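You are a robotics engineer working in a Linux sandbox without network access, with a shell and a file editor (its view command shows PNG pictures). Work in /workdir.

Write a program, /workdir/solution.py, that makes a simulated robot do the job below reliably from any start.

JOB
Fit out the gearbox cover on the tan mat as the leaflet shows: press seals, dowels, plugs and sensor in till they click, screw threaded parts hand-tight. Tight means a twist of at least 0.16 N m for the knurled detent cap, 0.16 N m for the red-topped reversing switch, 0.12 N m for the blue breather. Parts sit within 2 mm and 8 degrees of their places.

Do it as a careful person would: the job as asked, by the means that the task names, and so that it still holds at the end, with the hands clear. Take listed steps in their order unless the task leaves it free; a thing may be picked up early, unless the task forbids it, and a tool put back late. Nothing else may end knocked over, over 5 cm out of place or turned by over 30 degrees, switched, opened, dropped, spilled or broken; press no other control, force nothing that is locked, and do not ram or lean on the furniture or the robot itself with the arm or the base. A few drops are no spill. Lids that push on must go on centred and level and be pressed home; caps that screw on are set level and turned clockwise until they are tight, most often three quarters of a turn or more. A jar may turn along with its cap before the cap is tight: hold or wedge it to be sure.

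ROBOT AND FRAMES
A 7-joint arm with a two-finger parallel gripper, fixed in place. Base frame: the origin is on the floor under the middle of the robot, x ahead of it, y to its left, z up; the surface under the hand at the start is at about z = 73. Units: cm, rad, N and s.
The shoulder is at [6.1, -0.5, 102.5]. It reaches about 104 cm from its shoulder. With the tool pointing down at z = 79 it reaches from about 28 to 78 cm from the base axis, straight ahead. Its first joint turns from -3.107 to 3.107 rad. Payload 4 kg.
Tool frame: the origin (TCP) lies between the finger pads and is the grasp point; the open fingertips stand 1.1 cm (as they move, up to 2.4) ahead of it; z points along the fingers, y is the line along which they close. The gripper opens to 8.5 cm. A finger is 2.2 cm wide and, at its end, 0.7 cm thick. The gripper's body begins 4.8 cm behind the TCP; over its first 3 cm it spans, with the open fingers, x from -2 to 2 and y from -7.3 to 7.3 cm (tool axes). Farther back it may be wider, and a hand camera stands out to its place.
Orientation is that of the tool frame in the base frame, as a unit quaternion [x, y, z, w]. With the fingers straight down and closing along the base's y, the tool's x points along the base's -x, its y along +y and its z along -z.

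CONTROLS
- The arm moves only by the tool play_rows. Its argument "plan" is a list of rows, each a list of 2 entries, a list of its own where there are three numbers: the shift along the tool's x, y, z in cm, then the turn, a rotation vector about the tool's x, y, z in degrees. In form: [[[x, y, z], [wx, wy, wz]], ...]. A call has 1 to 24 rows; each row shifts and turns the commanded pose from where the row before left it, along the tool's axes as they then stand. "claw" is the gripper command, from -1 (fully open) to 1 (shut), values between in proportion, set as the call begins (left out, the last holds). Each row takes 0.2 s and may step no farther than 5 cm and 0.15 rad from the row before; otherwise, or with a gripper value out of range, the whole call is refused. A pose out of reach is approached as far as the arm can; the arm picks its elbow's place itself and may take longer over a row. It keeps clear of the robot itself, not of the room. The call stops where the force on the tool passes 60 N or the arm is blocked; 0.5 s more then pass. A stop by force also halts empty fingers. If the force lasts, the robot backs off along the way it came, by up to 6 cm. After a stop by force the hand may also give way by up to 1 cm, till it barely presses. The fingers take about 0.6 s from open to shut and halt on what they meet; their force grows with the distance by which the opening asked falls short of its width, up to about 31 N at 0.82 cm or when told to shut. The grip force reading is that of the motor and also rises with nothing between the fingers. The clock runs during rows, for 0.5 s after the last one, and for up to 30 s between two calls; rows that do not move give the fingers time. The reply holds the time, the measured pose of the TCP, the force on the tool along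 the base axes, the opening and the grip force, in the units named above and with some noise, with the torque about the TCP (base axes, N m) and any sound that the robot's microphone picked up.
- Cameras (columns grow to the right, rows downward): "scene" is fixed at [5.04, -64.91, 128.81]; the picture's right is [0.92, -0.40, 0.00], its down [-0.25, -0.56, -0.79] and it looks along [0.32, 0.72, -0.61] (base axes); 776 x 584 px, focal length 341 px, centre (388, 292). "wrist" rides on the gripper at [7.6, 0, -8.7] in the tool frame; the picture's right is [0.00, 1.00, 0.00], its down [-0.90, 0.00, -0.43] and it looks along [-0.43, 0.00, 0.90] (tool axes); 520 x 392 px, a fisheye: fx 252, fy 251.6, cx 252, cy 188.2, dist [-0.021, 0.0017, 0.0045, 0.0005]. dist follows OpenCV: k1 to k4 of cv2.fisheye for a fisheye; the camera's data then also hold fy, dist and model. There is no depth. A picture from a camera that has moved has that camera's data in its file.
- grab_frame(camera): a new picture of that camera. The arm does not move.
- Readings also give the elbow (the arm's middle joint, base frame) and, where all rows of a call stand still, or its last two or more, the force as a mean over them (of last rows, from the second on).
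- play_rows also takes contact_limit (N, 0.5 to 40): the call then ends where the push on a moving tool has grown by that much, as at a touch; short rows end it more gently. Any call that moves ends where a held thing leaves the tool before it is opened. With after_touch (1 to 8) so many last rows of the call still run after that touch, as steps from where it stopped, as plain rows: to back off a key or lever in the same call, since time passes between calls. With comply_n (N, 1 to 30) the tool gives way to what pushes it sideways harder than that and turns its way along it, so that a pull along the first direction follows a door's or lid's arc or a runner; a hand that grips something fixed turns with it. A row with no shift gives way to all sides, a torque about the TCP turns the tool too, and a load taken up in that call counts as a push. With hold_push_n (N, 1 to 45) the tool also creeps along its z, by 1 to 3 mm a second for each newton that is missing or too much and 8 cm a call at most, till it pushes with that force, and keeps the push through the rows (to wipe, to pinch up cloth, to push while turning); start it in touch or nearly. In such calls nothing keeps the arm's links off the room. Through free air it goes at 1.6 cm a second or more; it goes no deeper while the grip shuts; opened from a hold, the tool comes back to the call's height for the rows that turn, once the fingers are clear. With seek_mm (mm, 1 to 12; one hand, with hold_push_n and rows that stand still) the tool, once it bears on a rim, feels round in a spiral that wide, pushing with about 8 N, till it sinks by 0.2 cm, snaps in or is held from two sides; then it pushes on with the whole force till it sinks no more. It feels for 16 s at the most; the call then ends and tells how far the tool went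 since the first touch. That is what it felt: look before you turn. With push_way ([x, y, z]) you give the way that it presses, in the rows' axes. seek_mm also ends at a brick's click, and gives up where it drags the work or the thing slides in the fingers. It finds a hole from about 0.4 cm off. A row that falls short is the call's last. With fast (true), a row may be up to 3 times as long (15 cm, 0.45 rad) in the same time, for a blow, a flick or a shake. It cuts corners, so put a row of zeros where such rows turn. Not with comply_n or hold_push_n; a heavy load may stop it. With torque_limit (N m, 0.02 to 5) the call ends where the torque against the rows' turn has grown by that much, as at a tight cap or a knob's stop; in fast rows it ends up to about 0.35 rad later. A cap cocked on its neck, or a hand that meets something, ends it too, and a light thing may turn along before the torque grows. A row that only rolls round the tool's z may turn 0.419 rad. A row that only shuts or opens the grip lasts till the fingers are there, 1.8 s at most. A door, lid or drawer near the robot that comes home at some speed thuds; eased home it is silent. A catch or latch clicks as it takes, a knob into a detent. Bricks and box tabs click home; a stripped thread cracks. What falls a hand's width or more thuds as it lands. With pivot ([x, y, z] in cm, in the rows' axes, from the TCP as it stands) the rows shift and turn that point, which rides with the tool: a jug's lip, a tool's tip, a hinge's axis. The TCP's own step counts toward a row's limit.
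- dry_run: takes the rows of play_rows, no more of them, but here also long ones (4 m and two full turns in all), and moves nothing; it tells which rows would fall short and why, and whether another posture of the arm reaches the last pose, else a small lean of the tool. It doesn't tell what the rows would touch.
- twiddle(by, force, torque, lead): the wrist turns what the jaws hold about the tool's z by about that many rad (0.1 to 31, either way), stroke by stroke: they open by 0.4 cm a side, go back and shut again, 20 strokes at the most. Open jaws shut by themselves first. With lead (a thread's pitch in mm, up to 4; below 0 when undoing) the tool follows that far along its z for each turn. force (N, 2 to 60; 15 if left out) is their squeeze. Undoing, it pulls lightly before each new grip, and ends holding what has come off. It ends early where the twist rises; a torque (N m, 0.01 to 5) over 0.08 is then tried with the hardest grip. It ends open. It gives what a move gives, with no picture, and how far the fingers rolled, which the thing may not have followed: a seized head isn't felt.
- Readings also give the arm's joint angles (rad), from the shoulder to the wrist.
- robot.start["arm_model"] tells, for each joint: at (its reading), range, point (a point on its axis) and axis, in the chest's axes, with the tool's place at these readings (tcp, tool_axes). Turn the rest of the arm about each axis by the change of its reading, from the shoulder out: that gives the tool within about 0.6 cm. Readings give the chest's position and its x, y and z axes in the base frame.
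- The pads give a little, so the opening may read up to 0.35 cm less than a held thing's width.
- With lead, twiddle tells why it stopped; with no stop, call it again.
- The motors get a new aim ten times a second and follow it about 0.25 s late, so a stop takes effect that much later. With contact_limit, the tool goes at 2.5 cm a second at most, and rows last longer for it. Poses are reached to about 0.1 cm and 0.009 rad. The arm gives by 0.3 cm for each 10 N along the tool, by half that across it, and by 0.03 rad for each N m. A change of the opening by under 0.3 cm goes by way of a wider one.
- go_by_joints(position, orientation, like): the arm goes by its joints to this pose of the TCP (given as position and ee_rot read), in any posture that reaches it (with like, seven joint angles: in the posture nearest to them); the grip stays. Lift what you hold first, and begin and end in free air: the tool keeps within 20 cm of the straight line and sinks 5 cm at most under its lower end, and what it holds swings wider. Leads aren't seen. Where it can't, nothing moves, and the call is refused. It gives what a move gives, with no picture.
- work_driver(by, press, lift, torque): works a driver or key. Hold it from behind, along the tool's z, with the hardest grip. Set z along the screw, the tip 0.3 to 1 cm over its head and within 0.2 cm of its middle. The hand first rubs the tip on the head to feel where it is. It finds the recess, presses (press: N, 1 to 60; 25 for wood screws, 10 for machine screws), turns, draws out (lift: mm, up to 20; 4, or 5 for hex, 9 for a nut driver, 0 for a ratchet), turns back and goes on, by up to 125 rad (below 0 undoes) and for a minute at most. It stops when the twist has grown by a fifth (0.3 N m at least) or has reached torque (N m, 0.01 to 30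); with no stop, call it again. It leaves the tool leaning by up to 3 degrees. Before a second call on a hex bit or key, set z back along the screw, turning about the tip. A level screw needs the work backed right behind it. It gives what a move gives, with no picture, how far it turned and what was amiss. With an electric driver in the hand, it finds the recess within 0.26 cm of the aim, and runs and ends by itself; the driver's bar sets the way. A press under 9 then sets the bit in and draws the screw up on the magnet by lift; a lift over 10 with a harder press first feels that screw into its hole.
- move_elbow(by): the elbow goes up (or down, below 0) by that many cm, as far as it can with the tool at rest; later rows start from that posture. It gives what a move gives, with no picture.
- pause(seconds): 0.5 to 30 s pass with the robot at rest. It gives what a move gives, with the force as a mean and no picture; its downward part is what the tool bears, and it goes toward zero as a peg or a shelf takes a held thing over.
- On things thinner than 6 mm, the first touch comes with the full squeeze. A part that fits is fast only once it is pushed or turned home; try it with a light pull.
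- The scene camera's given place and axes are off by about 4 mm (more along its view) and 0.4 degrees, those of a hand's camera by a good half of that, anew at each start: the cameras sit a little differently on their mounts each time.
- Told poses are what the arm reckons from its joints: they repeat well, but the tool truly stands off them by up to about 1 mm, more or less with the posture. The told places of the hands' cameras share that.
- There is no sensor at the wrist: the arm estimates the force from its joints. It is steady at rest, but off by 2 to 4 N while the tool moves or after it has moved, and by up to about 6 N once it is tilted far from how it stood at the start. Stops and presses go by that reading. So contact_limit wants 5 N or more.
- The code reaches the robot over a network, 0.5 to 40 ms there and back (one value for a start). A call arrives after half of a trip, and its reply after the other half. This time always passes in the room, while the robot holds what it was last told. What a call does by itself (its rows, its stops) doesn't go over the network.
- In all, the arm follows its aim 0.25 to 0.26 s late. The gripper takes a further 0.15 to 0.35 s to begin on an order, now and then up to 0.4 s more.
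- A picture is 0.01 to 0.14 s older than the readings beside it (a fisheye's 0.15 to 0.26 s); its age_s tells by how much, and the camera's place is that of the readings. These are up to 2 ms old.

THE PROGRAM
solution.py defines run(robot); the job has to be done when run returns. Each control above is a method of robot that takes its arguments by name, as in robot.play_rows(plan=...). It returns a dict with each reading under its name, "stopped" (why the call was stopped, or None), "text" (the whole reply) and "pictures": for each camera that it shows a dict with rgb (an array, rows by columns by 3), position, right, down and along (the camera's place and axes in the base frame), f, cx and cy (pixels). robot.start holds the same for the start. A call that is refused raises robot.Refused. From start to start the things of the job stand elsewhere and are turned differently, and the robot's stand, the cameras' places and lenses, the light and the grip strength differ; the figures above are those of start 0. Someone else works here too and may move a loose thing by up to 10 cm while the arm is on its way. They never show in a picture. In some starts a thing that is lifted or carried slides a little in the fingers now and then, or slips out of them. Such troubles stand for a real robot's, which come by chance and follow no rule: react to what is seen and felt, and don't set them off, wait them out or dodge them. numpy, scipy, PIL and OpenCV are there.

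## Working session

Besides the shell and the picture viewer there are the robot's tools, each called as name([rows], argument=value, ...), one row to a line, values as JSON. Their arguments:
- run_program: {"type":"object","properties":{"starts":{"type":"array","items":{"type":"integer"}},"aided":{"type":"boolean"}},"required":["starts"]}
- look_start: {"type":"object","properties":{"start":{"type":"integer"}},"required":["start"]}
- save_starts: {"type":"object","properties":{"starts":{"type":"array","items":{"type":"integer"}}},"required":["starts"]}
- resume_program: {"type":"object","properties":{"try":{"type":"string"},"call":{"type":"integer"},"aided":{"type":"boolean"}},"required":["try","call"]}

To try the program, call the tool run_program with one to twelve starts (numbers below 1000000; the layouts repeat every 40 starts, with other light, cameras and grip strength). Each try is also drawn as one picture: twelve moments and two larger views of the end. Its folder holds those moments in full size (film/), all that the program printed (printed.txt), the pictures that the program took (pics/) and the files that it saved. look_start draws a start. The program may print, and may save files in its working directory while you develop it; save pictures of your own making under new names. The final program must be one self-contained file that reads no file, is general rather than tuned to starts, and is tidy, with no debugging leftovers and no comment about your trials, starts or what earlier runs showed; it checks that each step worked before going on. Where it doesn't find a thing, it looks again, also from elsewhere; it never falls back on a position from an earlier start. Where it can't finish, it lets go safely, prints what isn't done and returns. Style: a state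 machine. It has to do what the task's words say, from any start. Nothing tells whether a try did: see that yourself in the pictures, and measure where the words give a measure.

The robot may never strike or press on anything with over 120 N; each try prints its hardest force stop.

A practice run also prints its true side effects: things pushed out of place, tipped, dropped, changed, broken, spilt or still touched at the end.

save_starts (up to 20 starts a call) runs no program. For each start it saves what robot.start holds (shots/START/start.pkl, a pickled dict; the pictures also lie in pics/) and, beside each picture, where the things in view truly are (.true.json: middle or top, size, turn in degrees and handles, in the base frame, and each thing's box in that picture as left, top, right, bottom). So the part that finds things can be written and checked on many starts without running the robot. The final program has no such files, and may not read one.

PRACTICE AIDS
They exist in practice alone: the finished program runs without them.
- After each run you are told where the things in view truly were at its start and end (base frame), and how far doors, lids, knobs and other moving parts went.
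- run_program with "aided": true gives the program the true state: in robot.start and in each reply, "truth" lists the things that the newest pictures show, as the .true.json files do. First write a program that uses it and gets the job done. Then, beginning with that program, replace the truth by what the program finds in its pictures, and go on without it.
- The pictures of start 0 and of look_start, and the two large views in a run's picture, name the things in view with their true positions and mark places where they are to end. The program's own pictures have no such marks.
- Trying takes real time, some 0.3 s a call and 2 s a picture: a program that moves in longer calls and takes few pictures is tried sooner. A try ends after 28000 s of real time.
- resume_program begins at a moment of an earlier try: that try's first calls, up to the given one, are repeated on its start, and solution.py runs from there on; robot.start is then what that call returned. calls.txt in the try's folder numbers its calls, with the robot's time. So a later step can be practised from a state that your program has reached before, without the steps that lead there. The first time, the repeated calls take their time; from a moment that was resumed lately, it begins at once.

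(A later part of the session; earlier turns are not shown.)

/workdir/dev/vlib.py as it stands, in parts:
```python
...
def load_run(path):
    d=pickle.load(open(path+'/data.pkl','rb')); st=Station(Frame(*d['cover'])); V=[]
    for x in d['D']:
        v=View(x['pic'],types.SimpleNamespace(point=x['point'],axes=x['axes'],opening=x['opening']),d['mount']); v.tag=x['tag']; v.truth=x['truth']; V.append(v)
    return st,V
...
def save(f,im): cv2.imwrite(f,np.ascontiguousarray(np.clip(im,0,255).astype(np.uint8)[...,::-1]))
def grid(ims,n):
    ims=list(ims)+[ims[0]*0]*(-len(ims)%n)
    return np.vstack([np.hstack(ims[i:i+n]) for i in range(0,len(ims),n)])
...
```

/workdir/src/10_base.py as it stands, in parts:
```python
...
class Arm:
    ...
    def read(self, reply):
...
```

```bash
cd /workdir && for s in 3 6 17; do echo "=== $s"; awk '/^pick .* seal/,/^done/' runs/010_start$s/log.txt | grep -v "picture" | grep -E "^pick|TRUTH|claw|contact_limit|GAVE" | cut -c1-170 | head -48; done
```

```text
=== 3
pick large oil seal/large sw 45 tilt -0 j [0.2, 0.6, -0.3, 2.0, 0.2, 0.6, 0.6]
   69 t110 1 {'claw': -0.69} p[41.72, 15.79, 79.28] f[0, -1, 0] w7.2 g0 
   71 t112 5 {'contact_limit': 10} p[41.78, 15.75, 75.22] f[1, 0, 0] w7.2 g0 
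   75 t116 3 {'claw': -0.2} p[41.65, 15.79, 75.29] f[0, 0, -2] w5.08 g0 
  TRUTH carry [39.0, 10.4, 73.6] yaw 30.0 tilt 0 z [73.0, 74.2] from bore [-18.26  21.51] in hand off [-5.97 -0.64  3.02]
  TRUTH set_in [39.0, 10.4, 73.6] yaw 30.0 tilt 0 z [73.0, 74.2] from bore [-18.26  21.51] in hand off [-22.21 -17.35   7.33]
   84 t125 6 {'contact_limit': 6} p[57.13, -11.13, 79.51] f[1, 1, -1] w5.08 g0 
   85 t127 3 {'claw': -0.51} p[57.12, -11.14, 79.5] f[1, 1, -1] w6.4 g0 
  TRUTH press [39.0, 10.4, 73.6] yaw 30.0 tilt 0 z [73.0, 74.2] from bore [-18.26  21.51]
   89 t130 1 {'claw': 0.04} p[57.25, -11.13, 81.33] f[0, 0, 0] w4.08 g0 
   90 t133 15 {'contact_limit': 14} p[57.28, -11.13, 79.91] f[0, 0, 2] w4.12 g0 
   92 t137 11 {'contact_limit': 26} p[57.29, -11.16, 79.84] f[-4, 0, 14] w4.24 g3 
   94 t138 10 {'contact_limit': 40} p[57.31, -11.11, 79.88] f[1, 0, 0] w4.08 g0 stopped in row 1: the held thing left the tool; the commanded pose is now the measured one
GAVE UP it did not click
   97 t143 12 {'claw': -0.41} p[57.55, -51.76, 81.51] f[0, 1, -1] w6.0 g0 
pick small oil seal/small sw 15 tilt 3 j [-0.8, 1.3, 0.2, 0.4, -0.2, 1.4, 0.3]
   99 t145 1 {'claw': -0.41} p[57.49, -51.73, 79.5] f[0, -1, -1] w6.0 g0 
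   101 t147 5 {'contact_limit': 10} p[57.77, -51.95, 75.41] f[1, -1, 0] w6.0 g0 
   105 t151 3 {'claw': 0.08} p[57.79, -51.89, 75.67] f[1, -1, 2] w3.96 g2 
  TRUTH carry [58.1, -52.1, 76.5] yaw -88.0 tilt 0 z [76.0, 77.1] from bore [ -2.36 -33.79] in hand off [0.15 0.03 0.06]
  TRUTH set_in [60.6, -18.3, 80.7] yaw -76.0 tilt 0 z [80.1, 81.2] from bore [0.14 0.01] in hand off [ 0.17 -0.01 -0.01]
   112 t158 5 {'contact_limit': 6} p[60.36, -18.27, 79.87] f[0, 0, 2] w4.04 g3 
   113 t160 3 {'claw': -0.22} p[60.3, -18.31, 79.82] f[0, 0, 0] w5.21 g0 
  TRUTH press [60.6, -18.4, 77.6] yaw -75.0 tilt 0 z [77.0, 78.2] from bore [ 0.14 -0.09]
   117 t162 2 {'claw': 0.32} p[60.47, -18.38, 81.33] f[-1, -1, -1] w2.92 g0 
   118 t166 15 {'contact_limit': 14} p[60.5, -18.28, 80.36] f[-3, 1, 10] w2.92 g0 heard: snap
GAVE UP it stands -0.02 cm off its seat
   121 t170 10 {'claw': 0.45} p[46.65, -50.06, 83.83] f[0, 0, -1] w2.33 g0 
pick detent plunger/detent sw -0 tilt -0 j [-0.8, 1.0, 0.2, 0.9, -0.2, 1.2, 0.1]
   123 t171 1 {'claw': 0.45} p[46.77, -50.21, 82.06] f[0, 1, 0] w2.33 g0 
   125 t174 5 {'contact_limit': 10} p[46.74, -50.26, 77.83] f[1, -1, -1] w2.33 g0 
   128 t177 3 {'claw': 1.0} p[46.77, -50.18, 77.9] f[1, -1, -1] w0.84 g21 
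  TRUTH carry [46.8, -50.2, 78.0] yaw 158.0 tilt 0 z [76.0, 79.9] from bore [-15.26 -25.69] in hand off [ 0.05  0.   -0.03]
  TRUTH set_in [62.2, -24.5, 82.9] yaw -174.0 tilt 0 z [81.0, 84.8] from bore [0.14 0.01] in hand off [ 0.05 -0.04 -0.02]
   134 t186 18 {'contact_limit': 6} p[62.06, -24.56, 81.1] f[1, 1, 0] w0.84 g20 
   135 t188 3 {'claw': 0.64} p[62.06, -24.56, 81.1] f[0, 1, -1] w1.51 g0 
  TRUTH press [62.2, -24.6, 78.1] yaw -174.0 tilt 0 z [76.2, 80.0] from bore [ 0.14 -0.09]
   139 t191 1 {'claw': 1.0} p[62.16, -24.53, 83.05] f[1, 1, -2] w0.0 g15 
   141 t194 10 {'contact_limit': 6} p[62.06, -24.47, 82.34] f[0, 0, 5] w0.0 g11 
GAVE UP it stands -0.03 cm off its seat
GAVE UP the part below it is not in
GAVE UP the part below it is not in
   144 t200 7 {'claw': 0.06} p[62.49, -43.33, 83.45] f[1, 0, -1] w4.0 g0 
pick blue breather/vent sw 0 tilt 0 j [-0.6, 1.2, 0.2, 0.4, -0.2, 1.5, 0.1]
   146 t204 1 {'claw': 0.06} p[62.41, -43.32, 81.31] f[1, 0, 0] w4.0 g0 
   148 t206 5 {'contact_limit': 10} p[62.38, -43.36, 77.38] f[1, 0, -1] w4.0 g0 
   149 t208 3 {'claw': 1.0} p[62.38, -43.36, 77.37] f[0, 0, -1] w2.48 g21 
  TRUTH carry [62.5, -43.5, 77.8] yaw -16.0 tilt 0 z [76.1, 79.5] from bore [  4.24 -13.79] in hand off [ 0.14 -0.05 -0.02]
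=== 6
pick large oil seal/large sw -15 tilt 0 j [0.9, 0.8, -0.1, 1.3, 0.1, 1.0, -0.3]
   73 t112 1 {'claw': -0.69} p[40.89, 45.23, 79.26] f[0, 2, 1] w7.24 g0 
   75 t114 5 {'contact_limit': 10} p[40.89, 45.26, 75.26] f[1, 2, 1] w7.24 g0 
   76 t116 3 {'claw': -0.2} p[40.89, 45.29, 75.27] f[1, 2, 3] w4.91 g2 
  TRUTH carry [40.9, 45.3, 76.6] yaw -134.0 tilt 0 z [76.0, 77.2] from bore [-18.15  16.18] in hand off [ 0.04 -0.03 -0.02]
  TRUTH set_in [59.1, 29.2, 81.0] yaw -142.0 tilt 0 z [80.3, 81.6] from bore [0.05 0.08] in hand off [ 0.02  0.01 -0.07]
   82 t123 6 {'contact_limit': 6} p[59.11, 29.15, 79.51] f[1, 2, 2] w5.17 g1 
   83 t125 3 {'claw': -0.51} p[59.11, 29.15, 79.51] f[1, 2, 2] w6.48 g0 
  TRUTH press [59.1, 29.1, 77.6] yaw -141.0 tilt 0 z [77.0, 78.3] from bore [ 0.05 -0.02]
   87 t128 1 {'claw': 0.04} p[59.04, 29.19, 81.29] f[2, 4, 2] w4.08 g0 
   88 t132 14 {'contact_limit': 14} p[59.09, 29.15, 80.35] f[-2, 1, 13] w4.11 g1 heard: snap
GAVE UP it stands -0.01 cm off its seat
   91 t136 10 {'claw': -0.41} p[67.03, -3.35, 81.48] f[2, 2, 3] w6.09 g0 
pick small oil seal/small sw 30 tilt -0 j [-0.1, 0.9, -0.1, 1.1, 0.1, 1.1, 0.5]
   93 t137 1 {'claw': -0.41} p[67.02, -3.4, 79.51] f[0, 4, 2] w6.09 g0 
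   95 t140 5 {'contact_limit': 10} p[67.04, -3.31, 75.48] f[1, 2, 1] w6.09 g0 
   97 t142 3 {'claw': 0.08} p[67.09, -3.38, 75.51] f[1, 3, 2] w3.93 g2 
  TRUTH carry [67.1, -3.3, 76.6] yaw 81.0 tilt 0 z [76.0, 77.2] from bore [  0.69 -29.59] in hand off [ 0.06 -0.03 -0.01]
  TRUTH set_in [66.5, 26.3, 80.6] yaw 107.0 tilt 0 z [80.0, 81.2] from bore [0.09 0.01] in hand off [-0.01  0.04  0.02]
   106 t151 5 {'contact_limit': 6} p[66.44, 26.27, 79.76] f[2, 3, 4] w3.93 g2 
   107 t153 3 {'claw': -0.22} p[66.45, 26.27, 79.68] f[0, 4, 2] w5.2 g0 
  TRUTH press [66.5, 26.3, 77.6] yaw 107.0 tilt 0 z [77.0, 78.2] from bore [0.09 0.01]
   111 t156 5 {'claw': 0.32} p[66.42, 26.33, 81.44] f[1, 2, 1] w2.92 g0 
   112 t160 15 {'contact_limit': 14} p[66.43, 26.35, 80.37] f[-2, 2, 11] w2.92 g0 heard: snap
GAVE UP it stands -0.01 cm off its seat
   115 t164 8 {'claw': 0.45} p[68.54, 3.49, 84.03] f[1, 2, 0] w2.31 g0 
pick detent plunger/detent sw 0 tilt -0 j [0.1, 0.9, 0.0, 1.0, -0.0, 1.2, 0.0]
   117 t165 1 {'claw': 0.45} p[68.6, 3.36, 82.13] f[1, 2, 1] w2.31 g0 
   119 t167 5 {'contact_limit': 10} p[68.54, 3.4, 77.96] f[1, 2, 2] w2.31 g0 
   120 t169 3 {'claw': 1.0} p[68.53, 3.4, 77.96] f[1, 2, 2] w0.83 g34 
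  TRUTH carry [68.7, 3.5, 77.9] yaw 26.0 tilt 0 z [76.0, 79.8] from bore [ -3.22 -19.54] in hand off [ 0.09 -0.02  0.01]
  TRUTH set_in [71.9, 23.0, 82.9] yaw 42.0 tilt 0 z [81.0, 84.8] from bore [-0.02 -0.04] in hand off [ 0.03  0.05 -0.02]
   126 t178 18 {'contact_limit': 6} p[71.91, 23.03, 81.18] f[1, 4, 2] w0.83 g34 
   127 t179 3 {'claw': 0.64} p[71.91, 23.03, 81.18] f[1, 4, 2] w1.48 g0 
  TRUTH press [72.0, 23.1, 78.1] yaw 43.0 tilt 0 z [76.2, 80.0] from bore [0.08 0.06]
   131 t182 1 {'claw': 1.0} p[71.86, 23.02, 83.06] f[0, 3, 2] w0.0 g27 
   132 t185 10 {'contact_limit': 6} p[71.98, 23.08, 82.37] f[0, 3, 2] w0.0 g24 stopped in row 10: the force on the tool changed by as much as was asked; the commanded pos
=== 17
pick large oil seal/large sw 60 tilt -0 j [1.0, 1.2, -0.3, 0.5, 0.3, 1.4, 1.0]
   70 t119 1 {'claw': -0.69} p[39.68, 61.91, 79.56] f[0, 1, 0] w7.25 g0 
   72 t122 4 {'contact_limit': 10} p[39.54, 61.89, 75.34] f[1, 0, 0] w7.25 g0 
   75 t125 3 {'claw': -0.2} p[39.66, 61.81, 75.3] f[0, 0, 2] w4.93 g2 
  TRUTH carry [39.7, 61.8, 76.5] yaw 45.0 tilt 0 z [75.9, 77.2] from bore [-12.26  25.53] in hand off [-0.03  0.02  0.06]
  TRUTH set_in [51.8, 36.1, 80.8] yaw -39.0 tilt 1 z [80.1, 81.4] from bore [-0.16 -0.17] in hand off [-0.02  0.07  0.05]
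   84 t136 7 {'contact_limit': 6} p[51.95, 36.31, 79.53] f[1, 0, 2] w5.12 g10 
   85 t137 3 {'claw': -0.51} p[51.93, 36.28, 79.45] f[1, 0, 0] w6.39 g0 
  TRUTH press [52.0, 36.3, 77.9] yaw -39.0 tilt 9 z [76.7, 79.1] from bore [0.04 0.03]
   89 t140 1 {'claw': 0.04} p[51.99, 36.24, 81.3] f[-1, -1, 1] w4.09 g0 
   90 t144 14 {'contact_limit': 14} p[51.99, 36.29, 80.37] f[-3, -3, 12] w4.12 g1 heard: snap
GAVE UP it stands 0.01 cm off its seat
   93 t148 11 {'claw': -0.41} p[65.91, -0.29, 81.61] f[1, 0, 0] w6.01 g0 
pick small oil seal/small sw 0 tilt 0 j [0.1, 0.9, 0.1, 1.2, -0.1, 1.0, 0.1]
   95 t149 1 {'claw': -0.41} p[65.96, -0.18, 79.58] f[0, -1, 0] w6.01 g0 
   97 t152 5 {'contact_limit': 10} p[65.95, -0.17, 75.49] f[0, 0, 1] w6.01 g0 
   99 t154 3 {'claw': 0.08} p[65.92, -0.18, 75.64] f[0, 0, 3] w3.97 g2 
  TRUTH carry [66.0, -0.1, 76.5] yaw 65.0 tilt 0 z [76.0, 77.1] from bore [  6.69 -33.53] in hand off [ 0.08 -0.04  0.03]
  TRUTH set_in [59.4, 33.5, 80.6] yaw 111.0 tilt 0 z [80.1, 81.2] from bore [0.09 0.07] in hand off [0.09 0.03 0.02]
   108 t163 5 {'contact_limit': 6} p[59.34, 33.49, 79.86] f[0, 1, 3] w3.91 g2 
   109 t164 3 {'claw': -0.22} p[59.33, 33.47, 79.83] f[0, 1, 1] w5.24 g0 
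  TRUTH press [59.4, 33.5, 77.9] yaw 109.0 tilt 9 z [76.9, 78.8] from bore [0.09 0.07]
   113 t167 3 {'claw': 0.32} p[59.36, 33.47, 81.35] f[0, 2, 1] w2.91 g0 
   114 t170 15 {'contact_limit': 14} p[59.38, 33.52, 80.42] f[-1, 0, 1] w2.91 g0 heard: snap | stopped in row 14: the force on the tool passed its limit at 60 N (the read
```

```bash
cd /workdir && for s in 6; do echo "=== $s"; awk '/^pick green/,/^finish/' runs/010_start$s/log.txt | grep -v "picture" | grep -E "^pick|TRUTH (set_in|press|done)|contact_limit': (6|14|26|40)|twiddle|seek|GAVE|heard" | sed -e "s/the force on the tool changed by as much as was asked.*/TOUCH/" | cut -c1-200 | head -80; done; grep -h "passed its limit" runs/010_*/log.txt | cut -c1-300
```

```text
=== 6
pick green detent spring/detent sw -0 tilt -0 j [0.4, 0.7, -0.1, 1.7, 0.1, 0.8, -0.0]
  TRUTH set_in [72.0, 23.1, 83.7] yaw -90.0 tilt 1 z [82.3, 85.0] from bore [0.08 0.06] in hand off [ 0.09 -0.06 -0.02]
   147 t203 21 {'contact_limit': 6} p[71.88, 23.07, 81.17] f[3, 0, 0] w1.36 g34 
  TRUTH press [71.9, 23.1, 78.5] yaw -91.0 tilt 0 z [77.2, 79.8] from bore [-0.02  0.06]
  TRUTH done [71.9, 23.1, 78.5] yaw -91.0 tilt 0 z [77.2, 79.8] from bore [-0.02  0.06]
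pick knurled detent cap/detent sw 0 tilt -0 j [0.8, 1.0, -0.1, 1.0, 0.1, 1.2, -0.1]
  TRUTH set_in [71.9, 23.0, 84.0] yaw 107.0 tilt 1 z [82.6, 85.3] from bore [-0.02 -0.04] in hand off [ 0.03  0.03 -0.04]
   164 t223 16 {'contact_limit': 6} p[71.92, 23.0, 81.74] f[2, 2, 4] w3.08 g34 
   165 t287 twiddle {'by': 24.0, 'lead': 1.5, 'torque': 0.22} p[71.98, 23.04, 81.37] f[1, 3, 1] w4.67 g0 fingers rolled: 15.359 | strokes: 6
   166 t314 twiddle {'by': 24.0, 'lead': 1.5, 'torque': 0.22} p[71.94, 23.0, 81.34] f[1, 3, 1] w4.67 g0 fingers rolled: 2.653 | strokes: 3 | stopped: the twist at the wrist rose to the torque asked fo
  TRUTH done [72.0, 23.1, 79.2] yaw 111.0 tilt 0 z [77.8, 80.5] from bore [0.08 0.06]
pick blue breather/vent sw 0 tilt 0 j [-0.2, 1.2, 0.0, 0.4, -0.0, 1.5, 0.0]
  TRUTH set_in [73.0, 16.8, 82.3] yaw 116.0 tilt 0 z [80.6, 84.0] from bore [0.09 0.12] in hand off [ 0.08 -0.03 -0.02]
   181 t334 9 {'contact_limit': 6} p[72.89, 16.64, 81.92] f[2, 2, 2] w2.45 g34 
   182 t397 twiddle {'by': 24.0, 'lead': 1.5, 'torque': 0.17} p[72.97, 16.67, 81.51] f[0, 2, 0] w3.72 g0 fingers rolled: 15.533 | strokes: 6
   183 t424 twiddle {'by': 24.0, 'lead': 1.5, 'torque': 0.17} p[72.96, 16.7, 81.46] f[2, 3, 0] w3.64 g0 fingers rolled: 2.513 | strokes: 3 | stopped: the twist at the wrist rose to the torque asked fo
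  TRUTH done [73.0, 16.7, 78.8] yaw 123.0 tilt 0 z [77.1, 80.5] from bore [0.09 0.02]
pick red-topped reversing switch/switch sw -23 tilt 36 j [0.3, 1.2, 0.3, 0.8, 0.1, 0.6, -0.6]
pick red-topped reversing switch/switch sw -15 tilt -0 j [-0.1, 1.0, -0.0, 0.9, 0.0, 1.2, -0.3]
  TRUTH set_in [69.3, 11.2, 81.9] yaw 12.0 tilt 1 z [80.2, 83.5] from bore [-0.08  0.04] in hand off [-0.02 -0.02 -0.04]
   214 t461 8 {'contact_limit': 6} p[69.41, 11.14, 80.52] f[1, 2, 1] w2.72 g34 stopped in row 8: TOUCH
   215 t523 twiddle {'by': 24.0, 'lead': 1.5, 'torque': 0.22} p[69.46, 11.15, 80.15] f[1, 3, 0] w4.08 g0 fingers rolled: 15.708 | strokes: 6
   216 t550 twiddle {'by': 24.0, 'lead': 1.5, 'torque': 0.22} p[69.46, 11.13, 80.1] f[0, 3, -1] w4.08 g0 fingers rolled: 2.513 | strokes: 3 | stopped: the twist at the wrist rose to the torque asked f
  TRUTH done [69.4, 11.2, 78.4] yaw 18.0 tilt 0 z [76.7, 80.0] from bore [0.02 0.04]
pick black speed sensor/sensor sw 15 tilt 15 j [-0.0, 1.2, -0.1, 0.6, -0.0, 1.1, 0.3]
pick black speed sensor/sensor sw -15 tilt 0 j [-0.0, 1.0, 0.1, 0.9, -0.1, 1.2, -0.2]
  TRUTH set_in [65.9, 18.3, 82.7] yaw -44.0 tilt 0 z [80.5, 84.9] from bore [ 0.05 -0.06] in hand off [ 0.05 -0.02 -0.01]
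   250 t589 12 {'contact_limit': 6} p[66.38, 19.03, 81.38] f[0, 3, 0] w1.6 g34 
  TRUTH press [65.9, 18.4, 78.7] yaw -45.0 tilt 0 z [76.5, 80.9] from bore [0.06 0.03]
   256 t599 16 {'contact_limit': 14} p[66.45, 19.01, 83.19] f[-2, 3, 11] w0.0 g24 heard: snap
GAVE UP it stands 0.10 cm off its seat
pick hollow dowel/dowel 1 sw 0 tilt -0 j [0.3, 0.7, -0.0, 1.7, 0.0, 0.8, -0.0]
  TRUTH set_in [52.0, 27.7, 80.9] yaw 21.0 tilt 1 z [79.8, 82.0] from bore [-0.05  0.06] in hand off [ 0.03 -0.02 -0.01]
   270 t613 7 {'contact_limit': 6} p[52.15, 27.69, 80.74] f[-1, 2, 6] w1.36 g34 
   271 t630 2 {'hold_push_n': 9, 'seek_mm': 6} p[52.23, 27.71, 80.18] f[0, 5, 7] w1.36 g34 the tool went since the first touch: [0.11, 0.03, -0.55]
  TRUTH press [52.2, 27.7, 77.7] yaw 21.0 tilt 3 z [76.5, 78.8] from bore [0.15 0.06]
   277 t638 16 {'contact_limit': 14} p[52.15, 27.64, 81.19] f[0, 2, 0] w0.0 g28 stopped in row 14: TOUCH
   279 t643 16 {'contact_limit': 26} p[51.9, 27.6, 80.78] f[-4, 0, 19] w0.0 g24 heard: snap
GAVE UP it stands 0.01 cm off its seat
pick hollow dowel/dowel 2 sw 0 tilt 6 j [0.7, 0.8, -0.1, 1.4, 0.1, 0.9, -0.1]
  TRUTH set_in [78.2, 17.8, 81.1] yaw -38.0 tilt 0 z [79.9, 82.2] from bore [-0.01 -0.08] in hand off [ 0.17 -0.04 -0.01]
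   294 t660 8 {'contact_limit': 6} p[78.14, 17.84, 80.76] f[2, 3, 1] w1.39 g33 stopped in row 8: TOUCH
   295 t670 2 {'hold_push_n': 9, 'seek_mm': 6} p[77.85, 17.9, 80.37] f[2, 3, 0] w1.36 g34 the tool went since the first touch: [-0.29, 0.04, -0.36] | stopped in row 2: it sank and bears again, or is h
  TRUTH press [78.2, 17.9, 77.7] yaw -40.0 tilt 3 z [76.6, 78.9] from bore [-0.01  0.02]
   301 t678 16 {'contact_limit': 14} p[78.08, 17.83, 81.2] f[-4, 1, 13] w0.0 g24 
   303 t682 14 {'contact_limit': 26} p[78.04, 17.82, 80.78] f[-4, 0, 21] w0.0 g24 heard: snap
GAVE UP it stands 0.03 cm off its seat
pick yellow port plug/port 1 sw 0 tilt -0 j [0.0, 0.8, -0.0, 1.5, 0.0, 0.9, 0.0]
  TRUTH set_in [65.4, 31.7, 80.4] yaw -178.0 tilt 0 z [79.5, 81.2] from bore [0.13 0.03] in hand off [0.15 0.03 0.  ]
   318 t701 7 {'contact_limit': 6} p[65.26, 31.65, 80.21] f[1, 2, 2] w2.99 g34 stopped in row 7: TOUCH
   319 t704 2 {'hold_push_n': 9, 'seek_mm': 6} p[65.24, 31.64, 79.64] f[1, 1, 2] w2.99 g34 the tool went since the first touch: [-0.03, 0.0, -0.08] | heard: snap | stopped in row 2: it sank and bears 
  TRUTH press [65.3, 31.7, 77.3] yaw -178.0 tilt 0 z [76.4, 78.1] from bore [0.03 0.03]
   325 t712 16 {'contact_limit': 14} p[65.24, 31.62, 80.51] f[-2, 0, 9] w1.33 g0 
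GAVE UP it stands 0.01 cm off its seat
pick yellow port plug/port 2 sw -0 tilt 0 j [0.5, 0.6, -0.1, 1.8, 0.0, 0.7, -0.0]
  TRUTH set_in [56.0, 23.6, 80.5] yaw -171.0 tilt 1 z [79.7, 81.4] from bore [0.06 0.14] in hand off [ 0.11 -0.08  0.02]
   353 t749 6 {'contact_limit': 6} p[55.94, 23.48, 80.22] f[-1, 2, 2] w2.96 g34 
   354 t756 2 {'hold_push_n': 9, 'seek_mm': 6} p[55.91, 23.45, 79.63] f[-3, 1, 0] w2.96 g34 the tool went since the first touch: [-0.03, 0.0, -0.1] | heard: snap | stopped in row 2: it sank and bears 
  TRUTH press [56.0, 23.5, 77.3] yaw -171.0 tilt 0 z [76.4, 78.1] from bore [0.06 0.04]
   360 t765 15 {'contact_limit': 14} p[55.94, 23.48, 80.54] f[1, 1, 1] w1.33 g0 stopped in row 15: TOUCH
  TRUTH done [56.0, 23.5, 77.3] yaw -171.0 tilt 0 z [76.4, 78.1] from bore [0.06 0.04]
pick yellow port plug/port 3 sw 0 tilt -0 j [0.7, 0.8, -0.1, 1.3, 0.1, 1.0, -0.0]
  TRUTH set_in [60.3, 20.4, 80.5] yaw 163.0 tilt 0 z [79.6, 81.4] from bore [0.12 0.05] in hand off [ 0.05 -0.01 -0.  ]
   378 t782 7 {'contact_limit': 6} p[60.25, 20.34, 80.17] f[-1, 2, 5] w2.99 g34 
   379 t790 2 {'hold_push_n': 9, 'seek_mm': 6} p[60.18, 20.36, 79.62] f[-1, 0, 0] w2.99 g34 the tool went since the first touch: [-0.06, 0.0, -0.56] | heard: snap | stopped in row 2: it sank and bears
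  TRUTH press [60.2, 20.4, 77.3] yaw 163.0 tilt 0 z [76.4, 78.1] from bore [0.02 0.05]
   385 t799 16 {'contact_limit': 14} p[60.14, 20.35, 80.53] f[0, 1, 2] w1.36 g0 stopped in row 16: TOUCH
  TRUTH done [60.2, 20.4, 77.3] yaw 163.0 tilt 0 z [76.4, 78.1] from bore [0.02 0.05]
   114 t170 15 {'contact_limit': 14} p[59.38, 33.52, 80.42] f[-1, 0, 1] w2.91 g0 heard: snap | stopped in row 14: the force on the tool passed its limit at 60 N (the readings are from after the stop); the commanded pose is now the measured one
```

```bash
cd /workdir && for s in 3 17; do echo "=== $s"; awk '/^pick blue/,/^finish/' runs/010_start$s/log.txt | grep -v "picture" | grep -E "^pick|TRUTH (set_in|done)|contact_limit': (14|26|40)|twiddle|seek|GAVE|heard" | sed -e "s/the force on the tool changed by as much as was asked.*/TOUCH/" -e 's/ j \[.*//' | cut -c1-170 | head -50; done; grep -c "" runs/010_*/calls.txt; grep -h "^set_down\|^search\|^lost" runs/010_*/log.txt | cut -c1-80
```

```text
=== 3
pick blue breather/vent sw 0 tilt 0
  TRUTH set_in [58.3, -29.7, 82.4] yaw -8.0 tilt 0 z [80.7, 84.1] from bore [0.04 0.01] in hand off [ 0.09 -0.01  0.02]
   156 t278 twiddle {'by': 24.0, 'lead': 1.5, 'torque': 0.17} p[58.27, -29.74, 81.64] f[1, 0, -2] w3.76 g0 fingers rolled: 15.882 | strokes: 6
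   157 t303 twiddle {'by': 24.0, 'lead': 1.5, 'torque': 0.17} p[58.32, -29.79, 81.64] f[1, 0, 0] w3.76 g0 fingers rolled: 2.513 | strokes: 3 | stopped: the twist at the w
  TRUTH done [58.4, -29.8, 78.8] yaw -2.0 tilt 0 z [77.1, 80.5] from bore [ 0.14 -0.09]
pick red-topped reversing switch/switch sw 15 tilt 0
  TRUTH set_in [51.9, -31.2, 81.8] yaw 146.0 tilt 2 z [80.1, 83.5] from bore [ 0.04 -0.09] in hand off [ 0.14  0.05 -0.04]
   178 t393 twiddle {'by': 24.0, 'lead': 1.5, 'torque': 0.22} p[51.95, -31.15, 80.35] f[0, 0, 0] w4.12 g0 fingers rolled: 16.057 | strokes: 6
   179 t420 twiddle {'by': 24.0, 'lead': 1.5, 'torque': 0.22} p[51.84, -31.16, 80.33] f[0, 0, -1] w4.12 g0 fingers rolled: 2.496 | strokes: 3 | stopped: the twist at the 
  TRUTH done [52.0, -31.2, 78.4] yaw 152.0 tilt 0 z [76.7, 80.0] from bore [ 0.14 -0.09]
pick black speed sensor/sensor sw 41 tilt 0
  TRUTH set_in [54.6, -23.5, 82.7] yaw -90.0 tilt 1 z [80.5, 85.0] from bore [0.14 0.01] in hand off [0.05 0.11 0.05]
   208 t462 15 {'contact_limit': 14} p[55.3, -23.55, 83.18] f[-4, 1, 13] w0.0 g11 heard: snap
GAVE UP it stands 0.09 cm off its seat
pick hollow dowel/dowel 1 sw -0 tilt -0
  TRUTH set_in [51.6, -7.3, 81.1] yaw 115.0 tilt 1 z [80.0, 82.2] from bore [ 0.34 -0.09] in hand off [ 0.16 -0.05  0.02]
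   223 t497 2 {'hold_push_n': 9, 'seek_mm': 6} p[51.2, -7.24, 79.79] f[-1, 0, 0] w1.36 g21 the tool went since the first touch: [-0.05, 0.02, -0.69] | stopped in row 2: i
   229 t505 16 {'contact_limit': 14} p[51.24, -7.18, 81.13] f[1, 1, 1] w0.0 g17 stopped in row 14: TOUCH
   231 t510 16 {'contact_limit': 26} p[51.24, -7.2, 80.75] f[0, 1, 2] w0.0 g16 heard: snap | stopped in row 16: TOUCH
  TRUTH done [51.4, -7.3, 77.3] yaw 115.0 tilt 0 z [76.2, 78.4] from bore [ 0.14 -0.09]
pick hollow dowel/dowel 2 sw 0 tilt -0
  TRUTH set_in [62.9, -32.7, 80.9] yaw -18.0 tilt 0 z [79.8, 82.0] from bore [ 0.04 -0.09] in hand off [ 0.07 -0.01  0.04]
   250 t544 2 {'hold_push_n': 9, 'seek_mm': 6} p[62.92, -32.62, 79.85] f[0, -1, 7] w1.4 g21 the tool went since the first touch: [0.06, 0.02, -0.85]
   256 t553 16 {'contact_limit': 14} p[62.89, -32.7, 81.14] f[1, 0, 0] w0.0 g16 stopped in row 16: TOUCH
   258 t557 15 {'contact_limit': 26} p[62.84, -32.54, 80.78] f[-4, 3, 14] w0.0 g11 heard: snap
GAVE UP it stands 0.01 cm off its seat
pick yellow port plug/port 1 sw 0 tilt -0
  TRUTH set_in [63.6, -13.7, 80.6] yaw -55.0 tilt 0 z [79.8, 81.5] from bore [0.14 0.01] in hand off [ 0.19  0.   -0.01]
   281 t584 15 {'contact_limit': 14} p[63.47, -13.74, 80.51] f[0, 0, 1] w1.36 g0 heard: snap | stopped in row 15: TOUCH
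  TRUTH done [63.6, -13.8, 77.3] yaw -55.0 tilt 0 z [76.4, 78.1] from bore [ 0.14 -0.09]
pick yellow port plug/port 2 sw 60 tilt -0
  TRUTH set_in [51.3, -13.0, 80.7] yaw -173.0 tilt 1 z [79.9, 81.6] from bore [ 0.24 -0.09] in hand off [0.18 0.05 0.01]
   305 t616 15 {'contact_limit': 14} p[51.17, -12.96, 80.49] f[-2, 0, 11] w1.36 g0 heard: snap
GAVE UP it stands -0.01 cm off its seat
pick yellow port plug/port 3 sw 15 tilt 6
  TRUTH set_in [51.9, -18.1, 80.5] yaw 32.0 tilt 1 z [79.6, 81.4] from bore [0.04 0.01] in hand off [0.14 0.01 0.02]
   328 t645 15 {'contact_limit': 14} p[51.86, -18.09, 80.5] f[-1, 0, 2] w1.36 g0 heard: snap | stopped in row 15: TOUCH
  TRUTH done [52.0, -18.2, 77.3] yaw 33.0 tilt 0 z [76.4, 78.1] from bore [ 0.14 -0.09]
=== 17
pick blue breather/vent sw 0 tilt 0
  TRUTH set_in [65.9, 23.9, 82.3] yaw 84.0 tilt 0 z [80.6, 84.0] from bore [0.1 0.1] in hand off [ 0.15 -0.    0.08]
   201 t376 2 {'hold_push_n': 9, 'seek_mm': 6} p[65.77, 23.7, 81.9] f[1, -1, 0] w2.48 g42 the tool went since the first touch: [-0.05, -0.07, -0.48] | stopped in row 2: i
   202 t440 twiddle {'by': 24.0, 'lead': 1.5, 'torque': 0.17} p[65.86, 23.75, 81.59] f[0, 0, 1] w3.72 g0 fingers rolled: 15.708 | strokes: 6
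   203 t466 twiddle {'by': 24.0, 'lead': 1.5, 'torque': 0.17} p[65.86, 23.81, 81.58] f[-2, 0, 0] w3.75 g0 fingers rolled: 2.513 | strokes: 3 | stopped: the twist at the w
  TRUTH done [65.9, 23.7, 78.8] yaw 89.0 tilt 0 z [77.1, 80.5] from bore [ 0.1 -0.1]
pick red-topped reversing switch/switch sw -38 tilt 0
  TRUTH set_in [62.4, 18.3, 81.8] yaw -161.0 tilt 0 z [80.1, 83.5] from bore [0.15 0.01] in hand off [0.09 0.01 0.01]
   223 t549 twiddle {'by': 24.0, 'lead': 1.5, 'torque': 0.22} p[62.38, 18.22, 80.47] f[1, -1, 0] w4.09 g0 fingers rolled: 15.882 | strokes: 6
   224 t575 twiddle {'by': 24.0, 'lead': 1.5, 'torque': 0.22} p[62.34, 18.23, 80.41] f[-1, 0, 0] w4.09 g0 fingers rolled: 2.513 | strokes: 3 | stopped: the twist at the w
  TRUTH done [62.4, 18.2, 78.4] yaw -155.0 tilt 0 z [76.7, 80.0] from bore [ 0.15 -0.09]
pick black speed sensor/sensor sw -23 tilt -0
  TRUTH set_in [58.9, 25.4, 82.7] yaw -45.0 tilt 0 z [80.5, 84.9] from bore [ 0.17 -0.11] in hand off [0.11 0.01 0.03]
   247 t604 15 {'contact_limit': 14} p[59.29, 26.07, 83.21] f[0, -1, 3] w0.0 g34 heard: snap | stopped in row 15: TOUCH
  TRUTH done [58.8, 25.4, 78.6] yaw -45.0 tilt 0 z [76.4, 80.8] from bore [ 0.07 -0.11]
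pick hollow dowel/dowel 1 sw -0 tilt -0
  TRUTH set_in [45.1, 35.0, 80.9] yaw -21.0 tilt 1 z [79.8, 82.1] from bore [0.14 0.2 ] in hand off [ 0.13 -0.06  0.03]
   264 t637 2 {'hold_push_n': 9, 'seek_mm': 6} p[44.97, 34.71, 80.23] f[0, -3, 7] w1.36 g43 the tool went since the first touch: [-0.06, -0.04, -0.35]
   270 t645 16 {'contact_limit': 14} p[44.99, 34.73, 81.22] f[0, 0, 2] w0.0 g35 stopped in row 13: TOUCH
   272 t650 16 {'contact_limit': 26} p[44.87, 34.83, 80.77] f[-5, -4, 22] w0.0 g33 heard: snap
GAVE UP it stands 0.00 cm off its seat
pick hollow dowel/dowel 2 sw -0 tilt 0
  TRUTH set_in [71.0, 25.0, 81.0] yaw -137.0 tilt 1 z [79.9, 82.1] from bore [-0.1  0. ] in hand off [-0.03 -0.05  0.  ]
   291 t687 2 {'hold_push_n': 9, 'seek_mm': 6} p[71.25, 24.99, 80.19] f[-1, -1, 9] w1.4 g43 the tool went since the first touch: [0.05, 0.07, -0.41]
   297 t695 16 {'contact_limit': 14} p[71.18, 24.96, 81.14] f[-2, -2, 13] w0.0 g33 
   299 t699 13 {'contact_limit': 26} p[71.19, 24.99, 80.78] f[-3, -4, 24] w0.0 g33 heard: snap
GAVE UP it stands 0.01 cm off its seat
pick yellow port plug/port 1 sw -0 tilt -0
  TRUTH set_in [58.2, 38.9, 80.6] yaw 163.0 tilt 1 z [79.8, 81.5] from bore [0.01 0.09] in hand off [0.08 0.02 0.05]
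   314 t720 2 {'hold_push_n': 9, 'seek_mm': 6} p[58.27, 38.67, 79.65] f[-1, -2, 2] w2.94 g43 the tool went since the first touch: [-0.01, -0.03, -0.11] | heard: snap | st
   320 t729 16 {'contact_limit': 14} p[58.23, 38.74, 80.53] f[-4, -4, 12] w1.33 g0 
GAVE UP it stands 0.03 cm off its seat
pick yellow port plug/port 2 sw 30 tilt -0
  TRUTH set_in [48.9, 30.7, 80.6] yaw 101.0 tilt 1 z [79.8, 81.5] from bore [0.06 0.08] in hand off [ 0.07 -0.02 -0.01]
   343 t757 15 {'contact_limit': 14} p[48.92, 30.64, 80.53] f[0, 1, 3] w1.33 g0 heard: snap | stopped in row 15: TOUCH
  TRUTH done [48.9, 30.5, 77.3] yaw 101.0 tilt 0 z [76.4, 78.1] from bore [ 0.06 -0.12]
pick yellow port plug/port 3 sw 75 tilt -0
  TRUTH set_in [53.0, 27.5, 80.5] yaw 74.0 tilt 1 z [79.6, 81.3] from bore [-0.08 -0.  ] in hand off [-0.02 -0.02 -0.04]
   359 t784 2 {'hold_push_n': 9, 'seek_mm': 6} p[53.13, 27.37, 79.82] f[0, 1, 2] w2.94 g42 the tool went since the first touch: [-0.09, -0.12, 0.05] | stopped in row 2: i
   365 t792 16 {'contact_limit': 14} p[53.09, 27.49, 80.56] f[0, -1, 3] w1.33 g0 heard: snap | stopped in row 16: TOUCH
  TRUTH done [53.2, 27.4, 77.3] yaw 77.0 tilt 0 z [76.4, 78.1] from bore [ 0.12 -0.1 ]
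runs/010_start17/calls.txt:369
runs/010_start3/calls.txt:332
runs/010_start6/calls.txt:389
search detent plunger/detent sw -0 tilt 0 j [0.5, 0.5, -0.0, 2.0, 0.0, 0.7, 0.0]
set_down red-topped reversing switch/switch sw -23 tilt 36 j [0.3, 1.3, 0.3, 0.5
set_down black speed sensor/sensor sw 17 tilt 15 j [-0.0, 1.3, -0.1, 0.4, -0.0, 
search yellow port plug/port 2 sw -1 tilt -0 j [0.5, 0.6, -0.1, 1.8, 0.1, 0.7, -
search yellow port plug/port 2 sw 0 tilt -0 j [0.5, 0.6, -0.1, 1.8, 0.1, 0.7, -0
```

```bash
cd /workdir && cat dev/ev_plan.py dev/vlib.py && export OMP_NUM_THREADS=1 && time python dev/ev_plan.py 2>&1 | cut -c1-220 | tail -60
```

```text
exec(open('/workdir/dev/vlib.py').read())
import json
from multiprocessing import Pool
def one(s):
    st=layout(s)
    if st is None: return f'{s} no cover'
    a=st.cover.angle
    out=[]; n=0; t0=time.time()
    for step in STEPS:
        c=[p for p in st.loose if p.kind is step.kind]
        if c:
            part=c[0]
            for it in range(5):
                g=best_grip(st,part,step)
                if g is None: out.append(f'  NO GRIP {step.kind.name} {st.cover.to_local(part.foot).round(1)}'); st.loose.remove(part); break
                room=st.room([g.pose,backed(g.pose,2),backed(g.pose,4)],g.opening,[part]).min()
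                if room<0.6 or not part.upright: out.append(f'  {step.kind.name} {st.cover.to_local(part.foot).round(1)} room {room:.2f} play {g.opening-g.width:.1f} w {g.width} sw {np.degrees(g.pose.heading-bearing_of(part.foot)):.0f} tilt {np.degrees(g.pose.tilt):.0f}')
                st.loose.remove(part); h=Held(part,g.pose); pl=placing(st,h,step)
                if pl:
                    r=st.room([pl],step.kind.width+.7,st.at_bore(step.bore))[0]
                    if r<0.4 or abs(pl.tilt)>0.16: out.append(f'  place {step.kind.name} {step.bore} room {r:.2f} tilt {np.degrees(pl.tilt):.0f}')
                    break
                rp=resting_place(st,h,part.foot); n+=1
                if rp is None: out.append('  NO REST'); break
                was=part; part=h.at(rp); r=st.room([rp],step.kind.width+1.2)[0]
                if r<0.6 or not was.upright: out.append(f'  rest {step.kind.name} {st.cover.to_local(part.foot).round(1)} room {r:.2f} tilt {np.degrees(rp.tilt):.0f} axis {part.axes[:,2].round(2)}')
                if abs(part.axes[2,2])<0.7: part=resting(part.kind,at_height(part.middle,TABLE),Rotation.from_euler('ZYZ',[azimuth(part.axes[:,2]),np.pi/2-part.kind.rest,0]).as_matrix())
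                st.loose.append(part)
            else: out.append(f'  LOOP {step.kind.name} {step.bore}'); st.loose.remove(part)
        st.fitted.append(Part(step.kind,at_height(bore_centre(st.cover,step.bore),step.seat),turn_z(a+np.pi)))
    return '\n'.join([f'{s}: regrasps {n} {time.time()-t0:.0f}s']+out)
with Pool(2) as P:
    for o in P.imap(one,[int(a) for a in sys.argv[1:]] or range(40)): print(o,flush=True)
import pickle,glob,types,sys,time
exec(''.join(open(f).read() for f in sorted(glob.glob('/workdir/src/[1234]*.py'))))
K={k.name:k for k in KINDS}
def load_run(path):
    d=pickle.load(open(path+'/data.pkl','rb')); st=Station(Frame(*d['cover'])); V=[]
    for x in d['D']:
        v=View(x['pic'],types.SimpleNamespace(point=x['point'],axes=x['axes'],opening=x['opening']),d['mount']); v.tag=x['tag']; v.truth=x['truth']; V.append(v)
    return st,V
def true_part(t):
    k=K[t['name']]; c=np.array(t['centre']); yaw=np.radians(t['yaw'])
    if t['tilt']>12: return None
    foot=at_height(c,t['foot_top_z'][0])
    if k is SENSOR:
        foot=foot+0.8*flat(yaw+np.pi/2); yaw-=np.pi/2
    return Part(k,foot,turn_z(yaw))
def true_parts(v): return [p for p in (true_part(t) for t in v.truth if t['name'] in K) if p is not None]
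def save(f,im): cv2.imwrite(f,np.ascontiguousarray(np.clip(im,0,255).astype(np.uint8)[...,::-1]))
def grid(ims,n):
    ims=list(ims)+[ims[0]*0]*(-len(ims)%n)
    return np.vstack([np.hstack(ims[i:i+n]) for i in range(0,len(ims),n)])
RUNS=sorted(glob.glob('/workdir/runs/00[89]_start*'))
def load_scenes(path):
    d=pickle.load(open(path+'/data.pkl','rb')); st,V=load_run(path)
    if 'leaflet' not in d:
        c,m,e=fit_cover(V[:9],st.cover,d['mount']); d['cover']=(*c.origin[:2],c.angle); d['mount']=m; st=Station(c)
        d['leaflet']=find_leaflet([Scene(v,st) for v in V[:9]],c); pickle.dump(d,open(path+'/data.pkl','wb')); st,V=load_run(path)
    st.place_leaflet(*d['leaflet'])
    return st,[Scene(v,st) for v in V]
def outline(im,view,part,col=(255,0,255),corner=0,scale=1):
    c=np.zeros(im.shape[:2],np.uint8); paint(c,view,part,corner,scale)
    e=(c!=cv2.erode(c,np.ones((2,2),np.uint8))); im[e]=col
def crop(view,part,n=44,scale=3,parts=None):
    c=(view.project(part.middle)-n).round().astype(int)
    im=cv2.resize(window(view.rgb,c,(2*n,2*n)),None,fx=scale,fy=scale,interpolation=cv2.INTER_CUBIC)
    im=im*min(3,190/max(1,np.percentile(im[...,0],70)))
    for p in ([part] if parts is None else parts): outline(im,view,p,(255,0,255),c,scale)
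    return im
import json
C=pickle.load(open('/workdir/dev/covers.pkl','rb'))
C[19]=(65.2,22.7,np.pi/4)
def layout(s):
    T=[]
    for cam in ('scene','wrist'):
        t=json.load(open(f'/workdir/shots/{s}/pics/000_{cam}.true.json')); t=t if isinstance(t,list) else t['things']
        T+=[x for x in t if 'centre' in x and not any(x['name']==y['name'] and x['centre']==y['centre'] for y in T)]
    if s not in C: return None
    x,y,a=C[s]; d,l=turn_z(-a)[:2,:2]@[x,y]; d=52.2+5*round((d-52.2)/5); l=5*round(l/5); x,y=turn_z(a)[:2,:2]@[d,l]
    st=Station(Frame(x,y,a)); lf=[t for t in T if 'leaflet' in t['name']]
    if lf:
        t=lf[0]; b=np.radians(t['yaw']+90); f=st.cover.to_local(np.array(t['centre'])-flat(b)*9.65); st.place_leaflet(f[0],f[1],wrap(b-a))
    else: st.place_leaflet(11.5,0,0)
    for t in T:
        if t['name'] not in K: continue
        p=true_part(t)
        if p is None:
            k=K[t['name']]; ax=np.diag([1.,-1,-1]) if t['tilt']>170 else Rotation.from_euler('ZYZ',[{4:-0.6,19:2.46,28:2.36}[s],np.pi/2-k.rest,0]).as_matrix()
            p=resting(k,at_height(t['centre'],TABLE),ax)
        st.loose.append(p)
    return st
4: regrasps 1 3s
  NO GRIP detent plunger [10.   0.9 73.9]
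5: regrasps 2 5s
6: regrasps 2 3s
7: regrasps 2 7s
8: regrasps 1 8s
  red-topped reversing switch [-10.9  -6.1  73. ] room 0.60 play 1.5 w 2.68 sw 39 tilt 0
9: regrasps 3 12s
  black speed sensor [-10.2   2.8  73. ] room 0.42 play 0.7 w 1.65 sw 22 tilt -6
10 no cover
11: regrasps 0 7s
12: regrasps 2 7s
13: regrasps 8 24s
  LOOP knurled detent cap detent
  place hollow dowel dowel 2 room 1.61 tilt 18
14: regrasps 1 4s
15: regrasps 2 6s
16: regrasps 1 3s
17: regrasps 0 3s
18: regrasps 3 7s
  black speed sensor [-9.8 -6.9 73. ] room 0.18 play 0.7 w 1.65 sw 71 tilt 48
19: regrasps 4 6s
  blue breather [ -2.9 -18.8  73.5] room 0.02 play 0.7 w 2.48 sw 135 tilt -10
  rest blue breather [-17.5 -26.1  73. ] room 2.42 tilt 60 axis [-0.  0.  1.]
20: regrasps 2 11s
  hollow dowel [ -5.7 -17.9  73. ] room 0.42 play 1.5 w 1.4 sw -60 tilt 30
21 no cover
22: regrasps 3 11s
  blue breather [-14.9  -8.1  76.4] room 1.08 play 1.5 w 2.48 sw 0 tilt -30
  rest blue breather [-17.6 -11.1  74.2] room -0.60 tilt 60 axis [ 0.73 -0.68 -0.  ]
  blue breather [-17.6 -11.2  73.5] room 1.80 play 1.5 w 2.48 sw -46 tilt -10
  rest blue breather [-17.5 -11.3  73. ] room 2.58 tilt 60 axis [ 0. -0.  1.]
  black speed sensor [ 16.6 -29.8  73. ] room 0.31 play 1.5 w 1.65 sw -16 tilt 30
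  hollow dowel [ -0.2 -16.2  73. ] room 0.58 play 1.5 w 1.4 sw -60 tilt -3
23: regrasps 3 11s
  detent plunger [-9.9  4.4 73. ] room 0.56 play 1.5 w 0.82 sw 0 tilt -6
24: regrasps 2 7s
  red-topped reversing switch [ 21.9 -27.6  73. ] room 0.23 play 0.7 w 2.68 sw 34 tilt 48
25: regrasps 0 4s
26 no cover
27 no cover
28: regrasps 1 3s
  blue breather [  1.  -18.9  73.5] room 0.28 play 1.5 w 2.48 sw 120 tilt -15
  rest blue breather [-10.1 -29.   73. ] room 2.11 tilt 55 axis [-0. -0.  1.]
29: regrasps 2 9s
30: regrasps 2 7s
  blue breather [ 21.1 -24.2  73. ] room 0.54 play 0.7 w 2.48 sw 60 tilt 48
  red-topped reversing switch [  2.2 -16.9  73. ] room 0.17 play 0.7 w 2.68 sw 140 tilt 15
31: regrasps 2 5s
32: regrasps 1 4s
33: regrasps 4 7s
  red-topped reversing switch [ -3.4 -15.8  73. ] room 0.10 play 1.5 w 2.68 sw -59 tilt 0
34: regrasps 2 6s
35: regrasps 3 5s
36: regrasps 2 4s
37: regrasps 2 5s
  NO GRIP large ball bearing [16.7 23.9 73. ]
38 no cover
39: regrasps 1 4s
  NO GRIP blue breather [ 13.7 -23.4  73. ]
real	2m3.382s
user	4m3.182s
sys	0m0.225s
```

```bash
cd /workdir && cat > /tmp/v1.py <<'E'
exec(open('/workdir/dev/vlib.py').read())
ims=[]
for r,idx in (('009_start9',(3,7)),('008_start4',(2,4))):
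    p=glob.glob('/workdir/runs/00[89]_start'+r.split('start')[1])[0]
    st,V=load_run(p)
    for i in idx: ims.append(cv2.resize(V[i].rgb*min(2.5,200/np.percentile(V[i].rgb,85)),None,fx=1.5,fy=1.5,interpolation=cv2.INTER_CUBIC))
save('/tmp/a.png',grid(ims,2))
E
python /tmp/v1.py; ls runs/00[89]* -d | xargs -n1 basename | tr '\n' ' '
```

```text
008_start13 008_start17 008_start4 008_start6 009_start0 009_start1 009_start12 009_start15 009_start16 009_start19 009_start2 009_start22 009_start28 009_start7 009_start8 009_start9 
```

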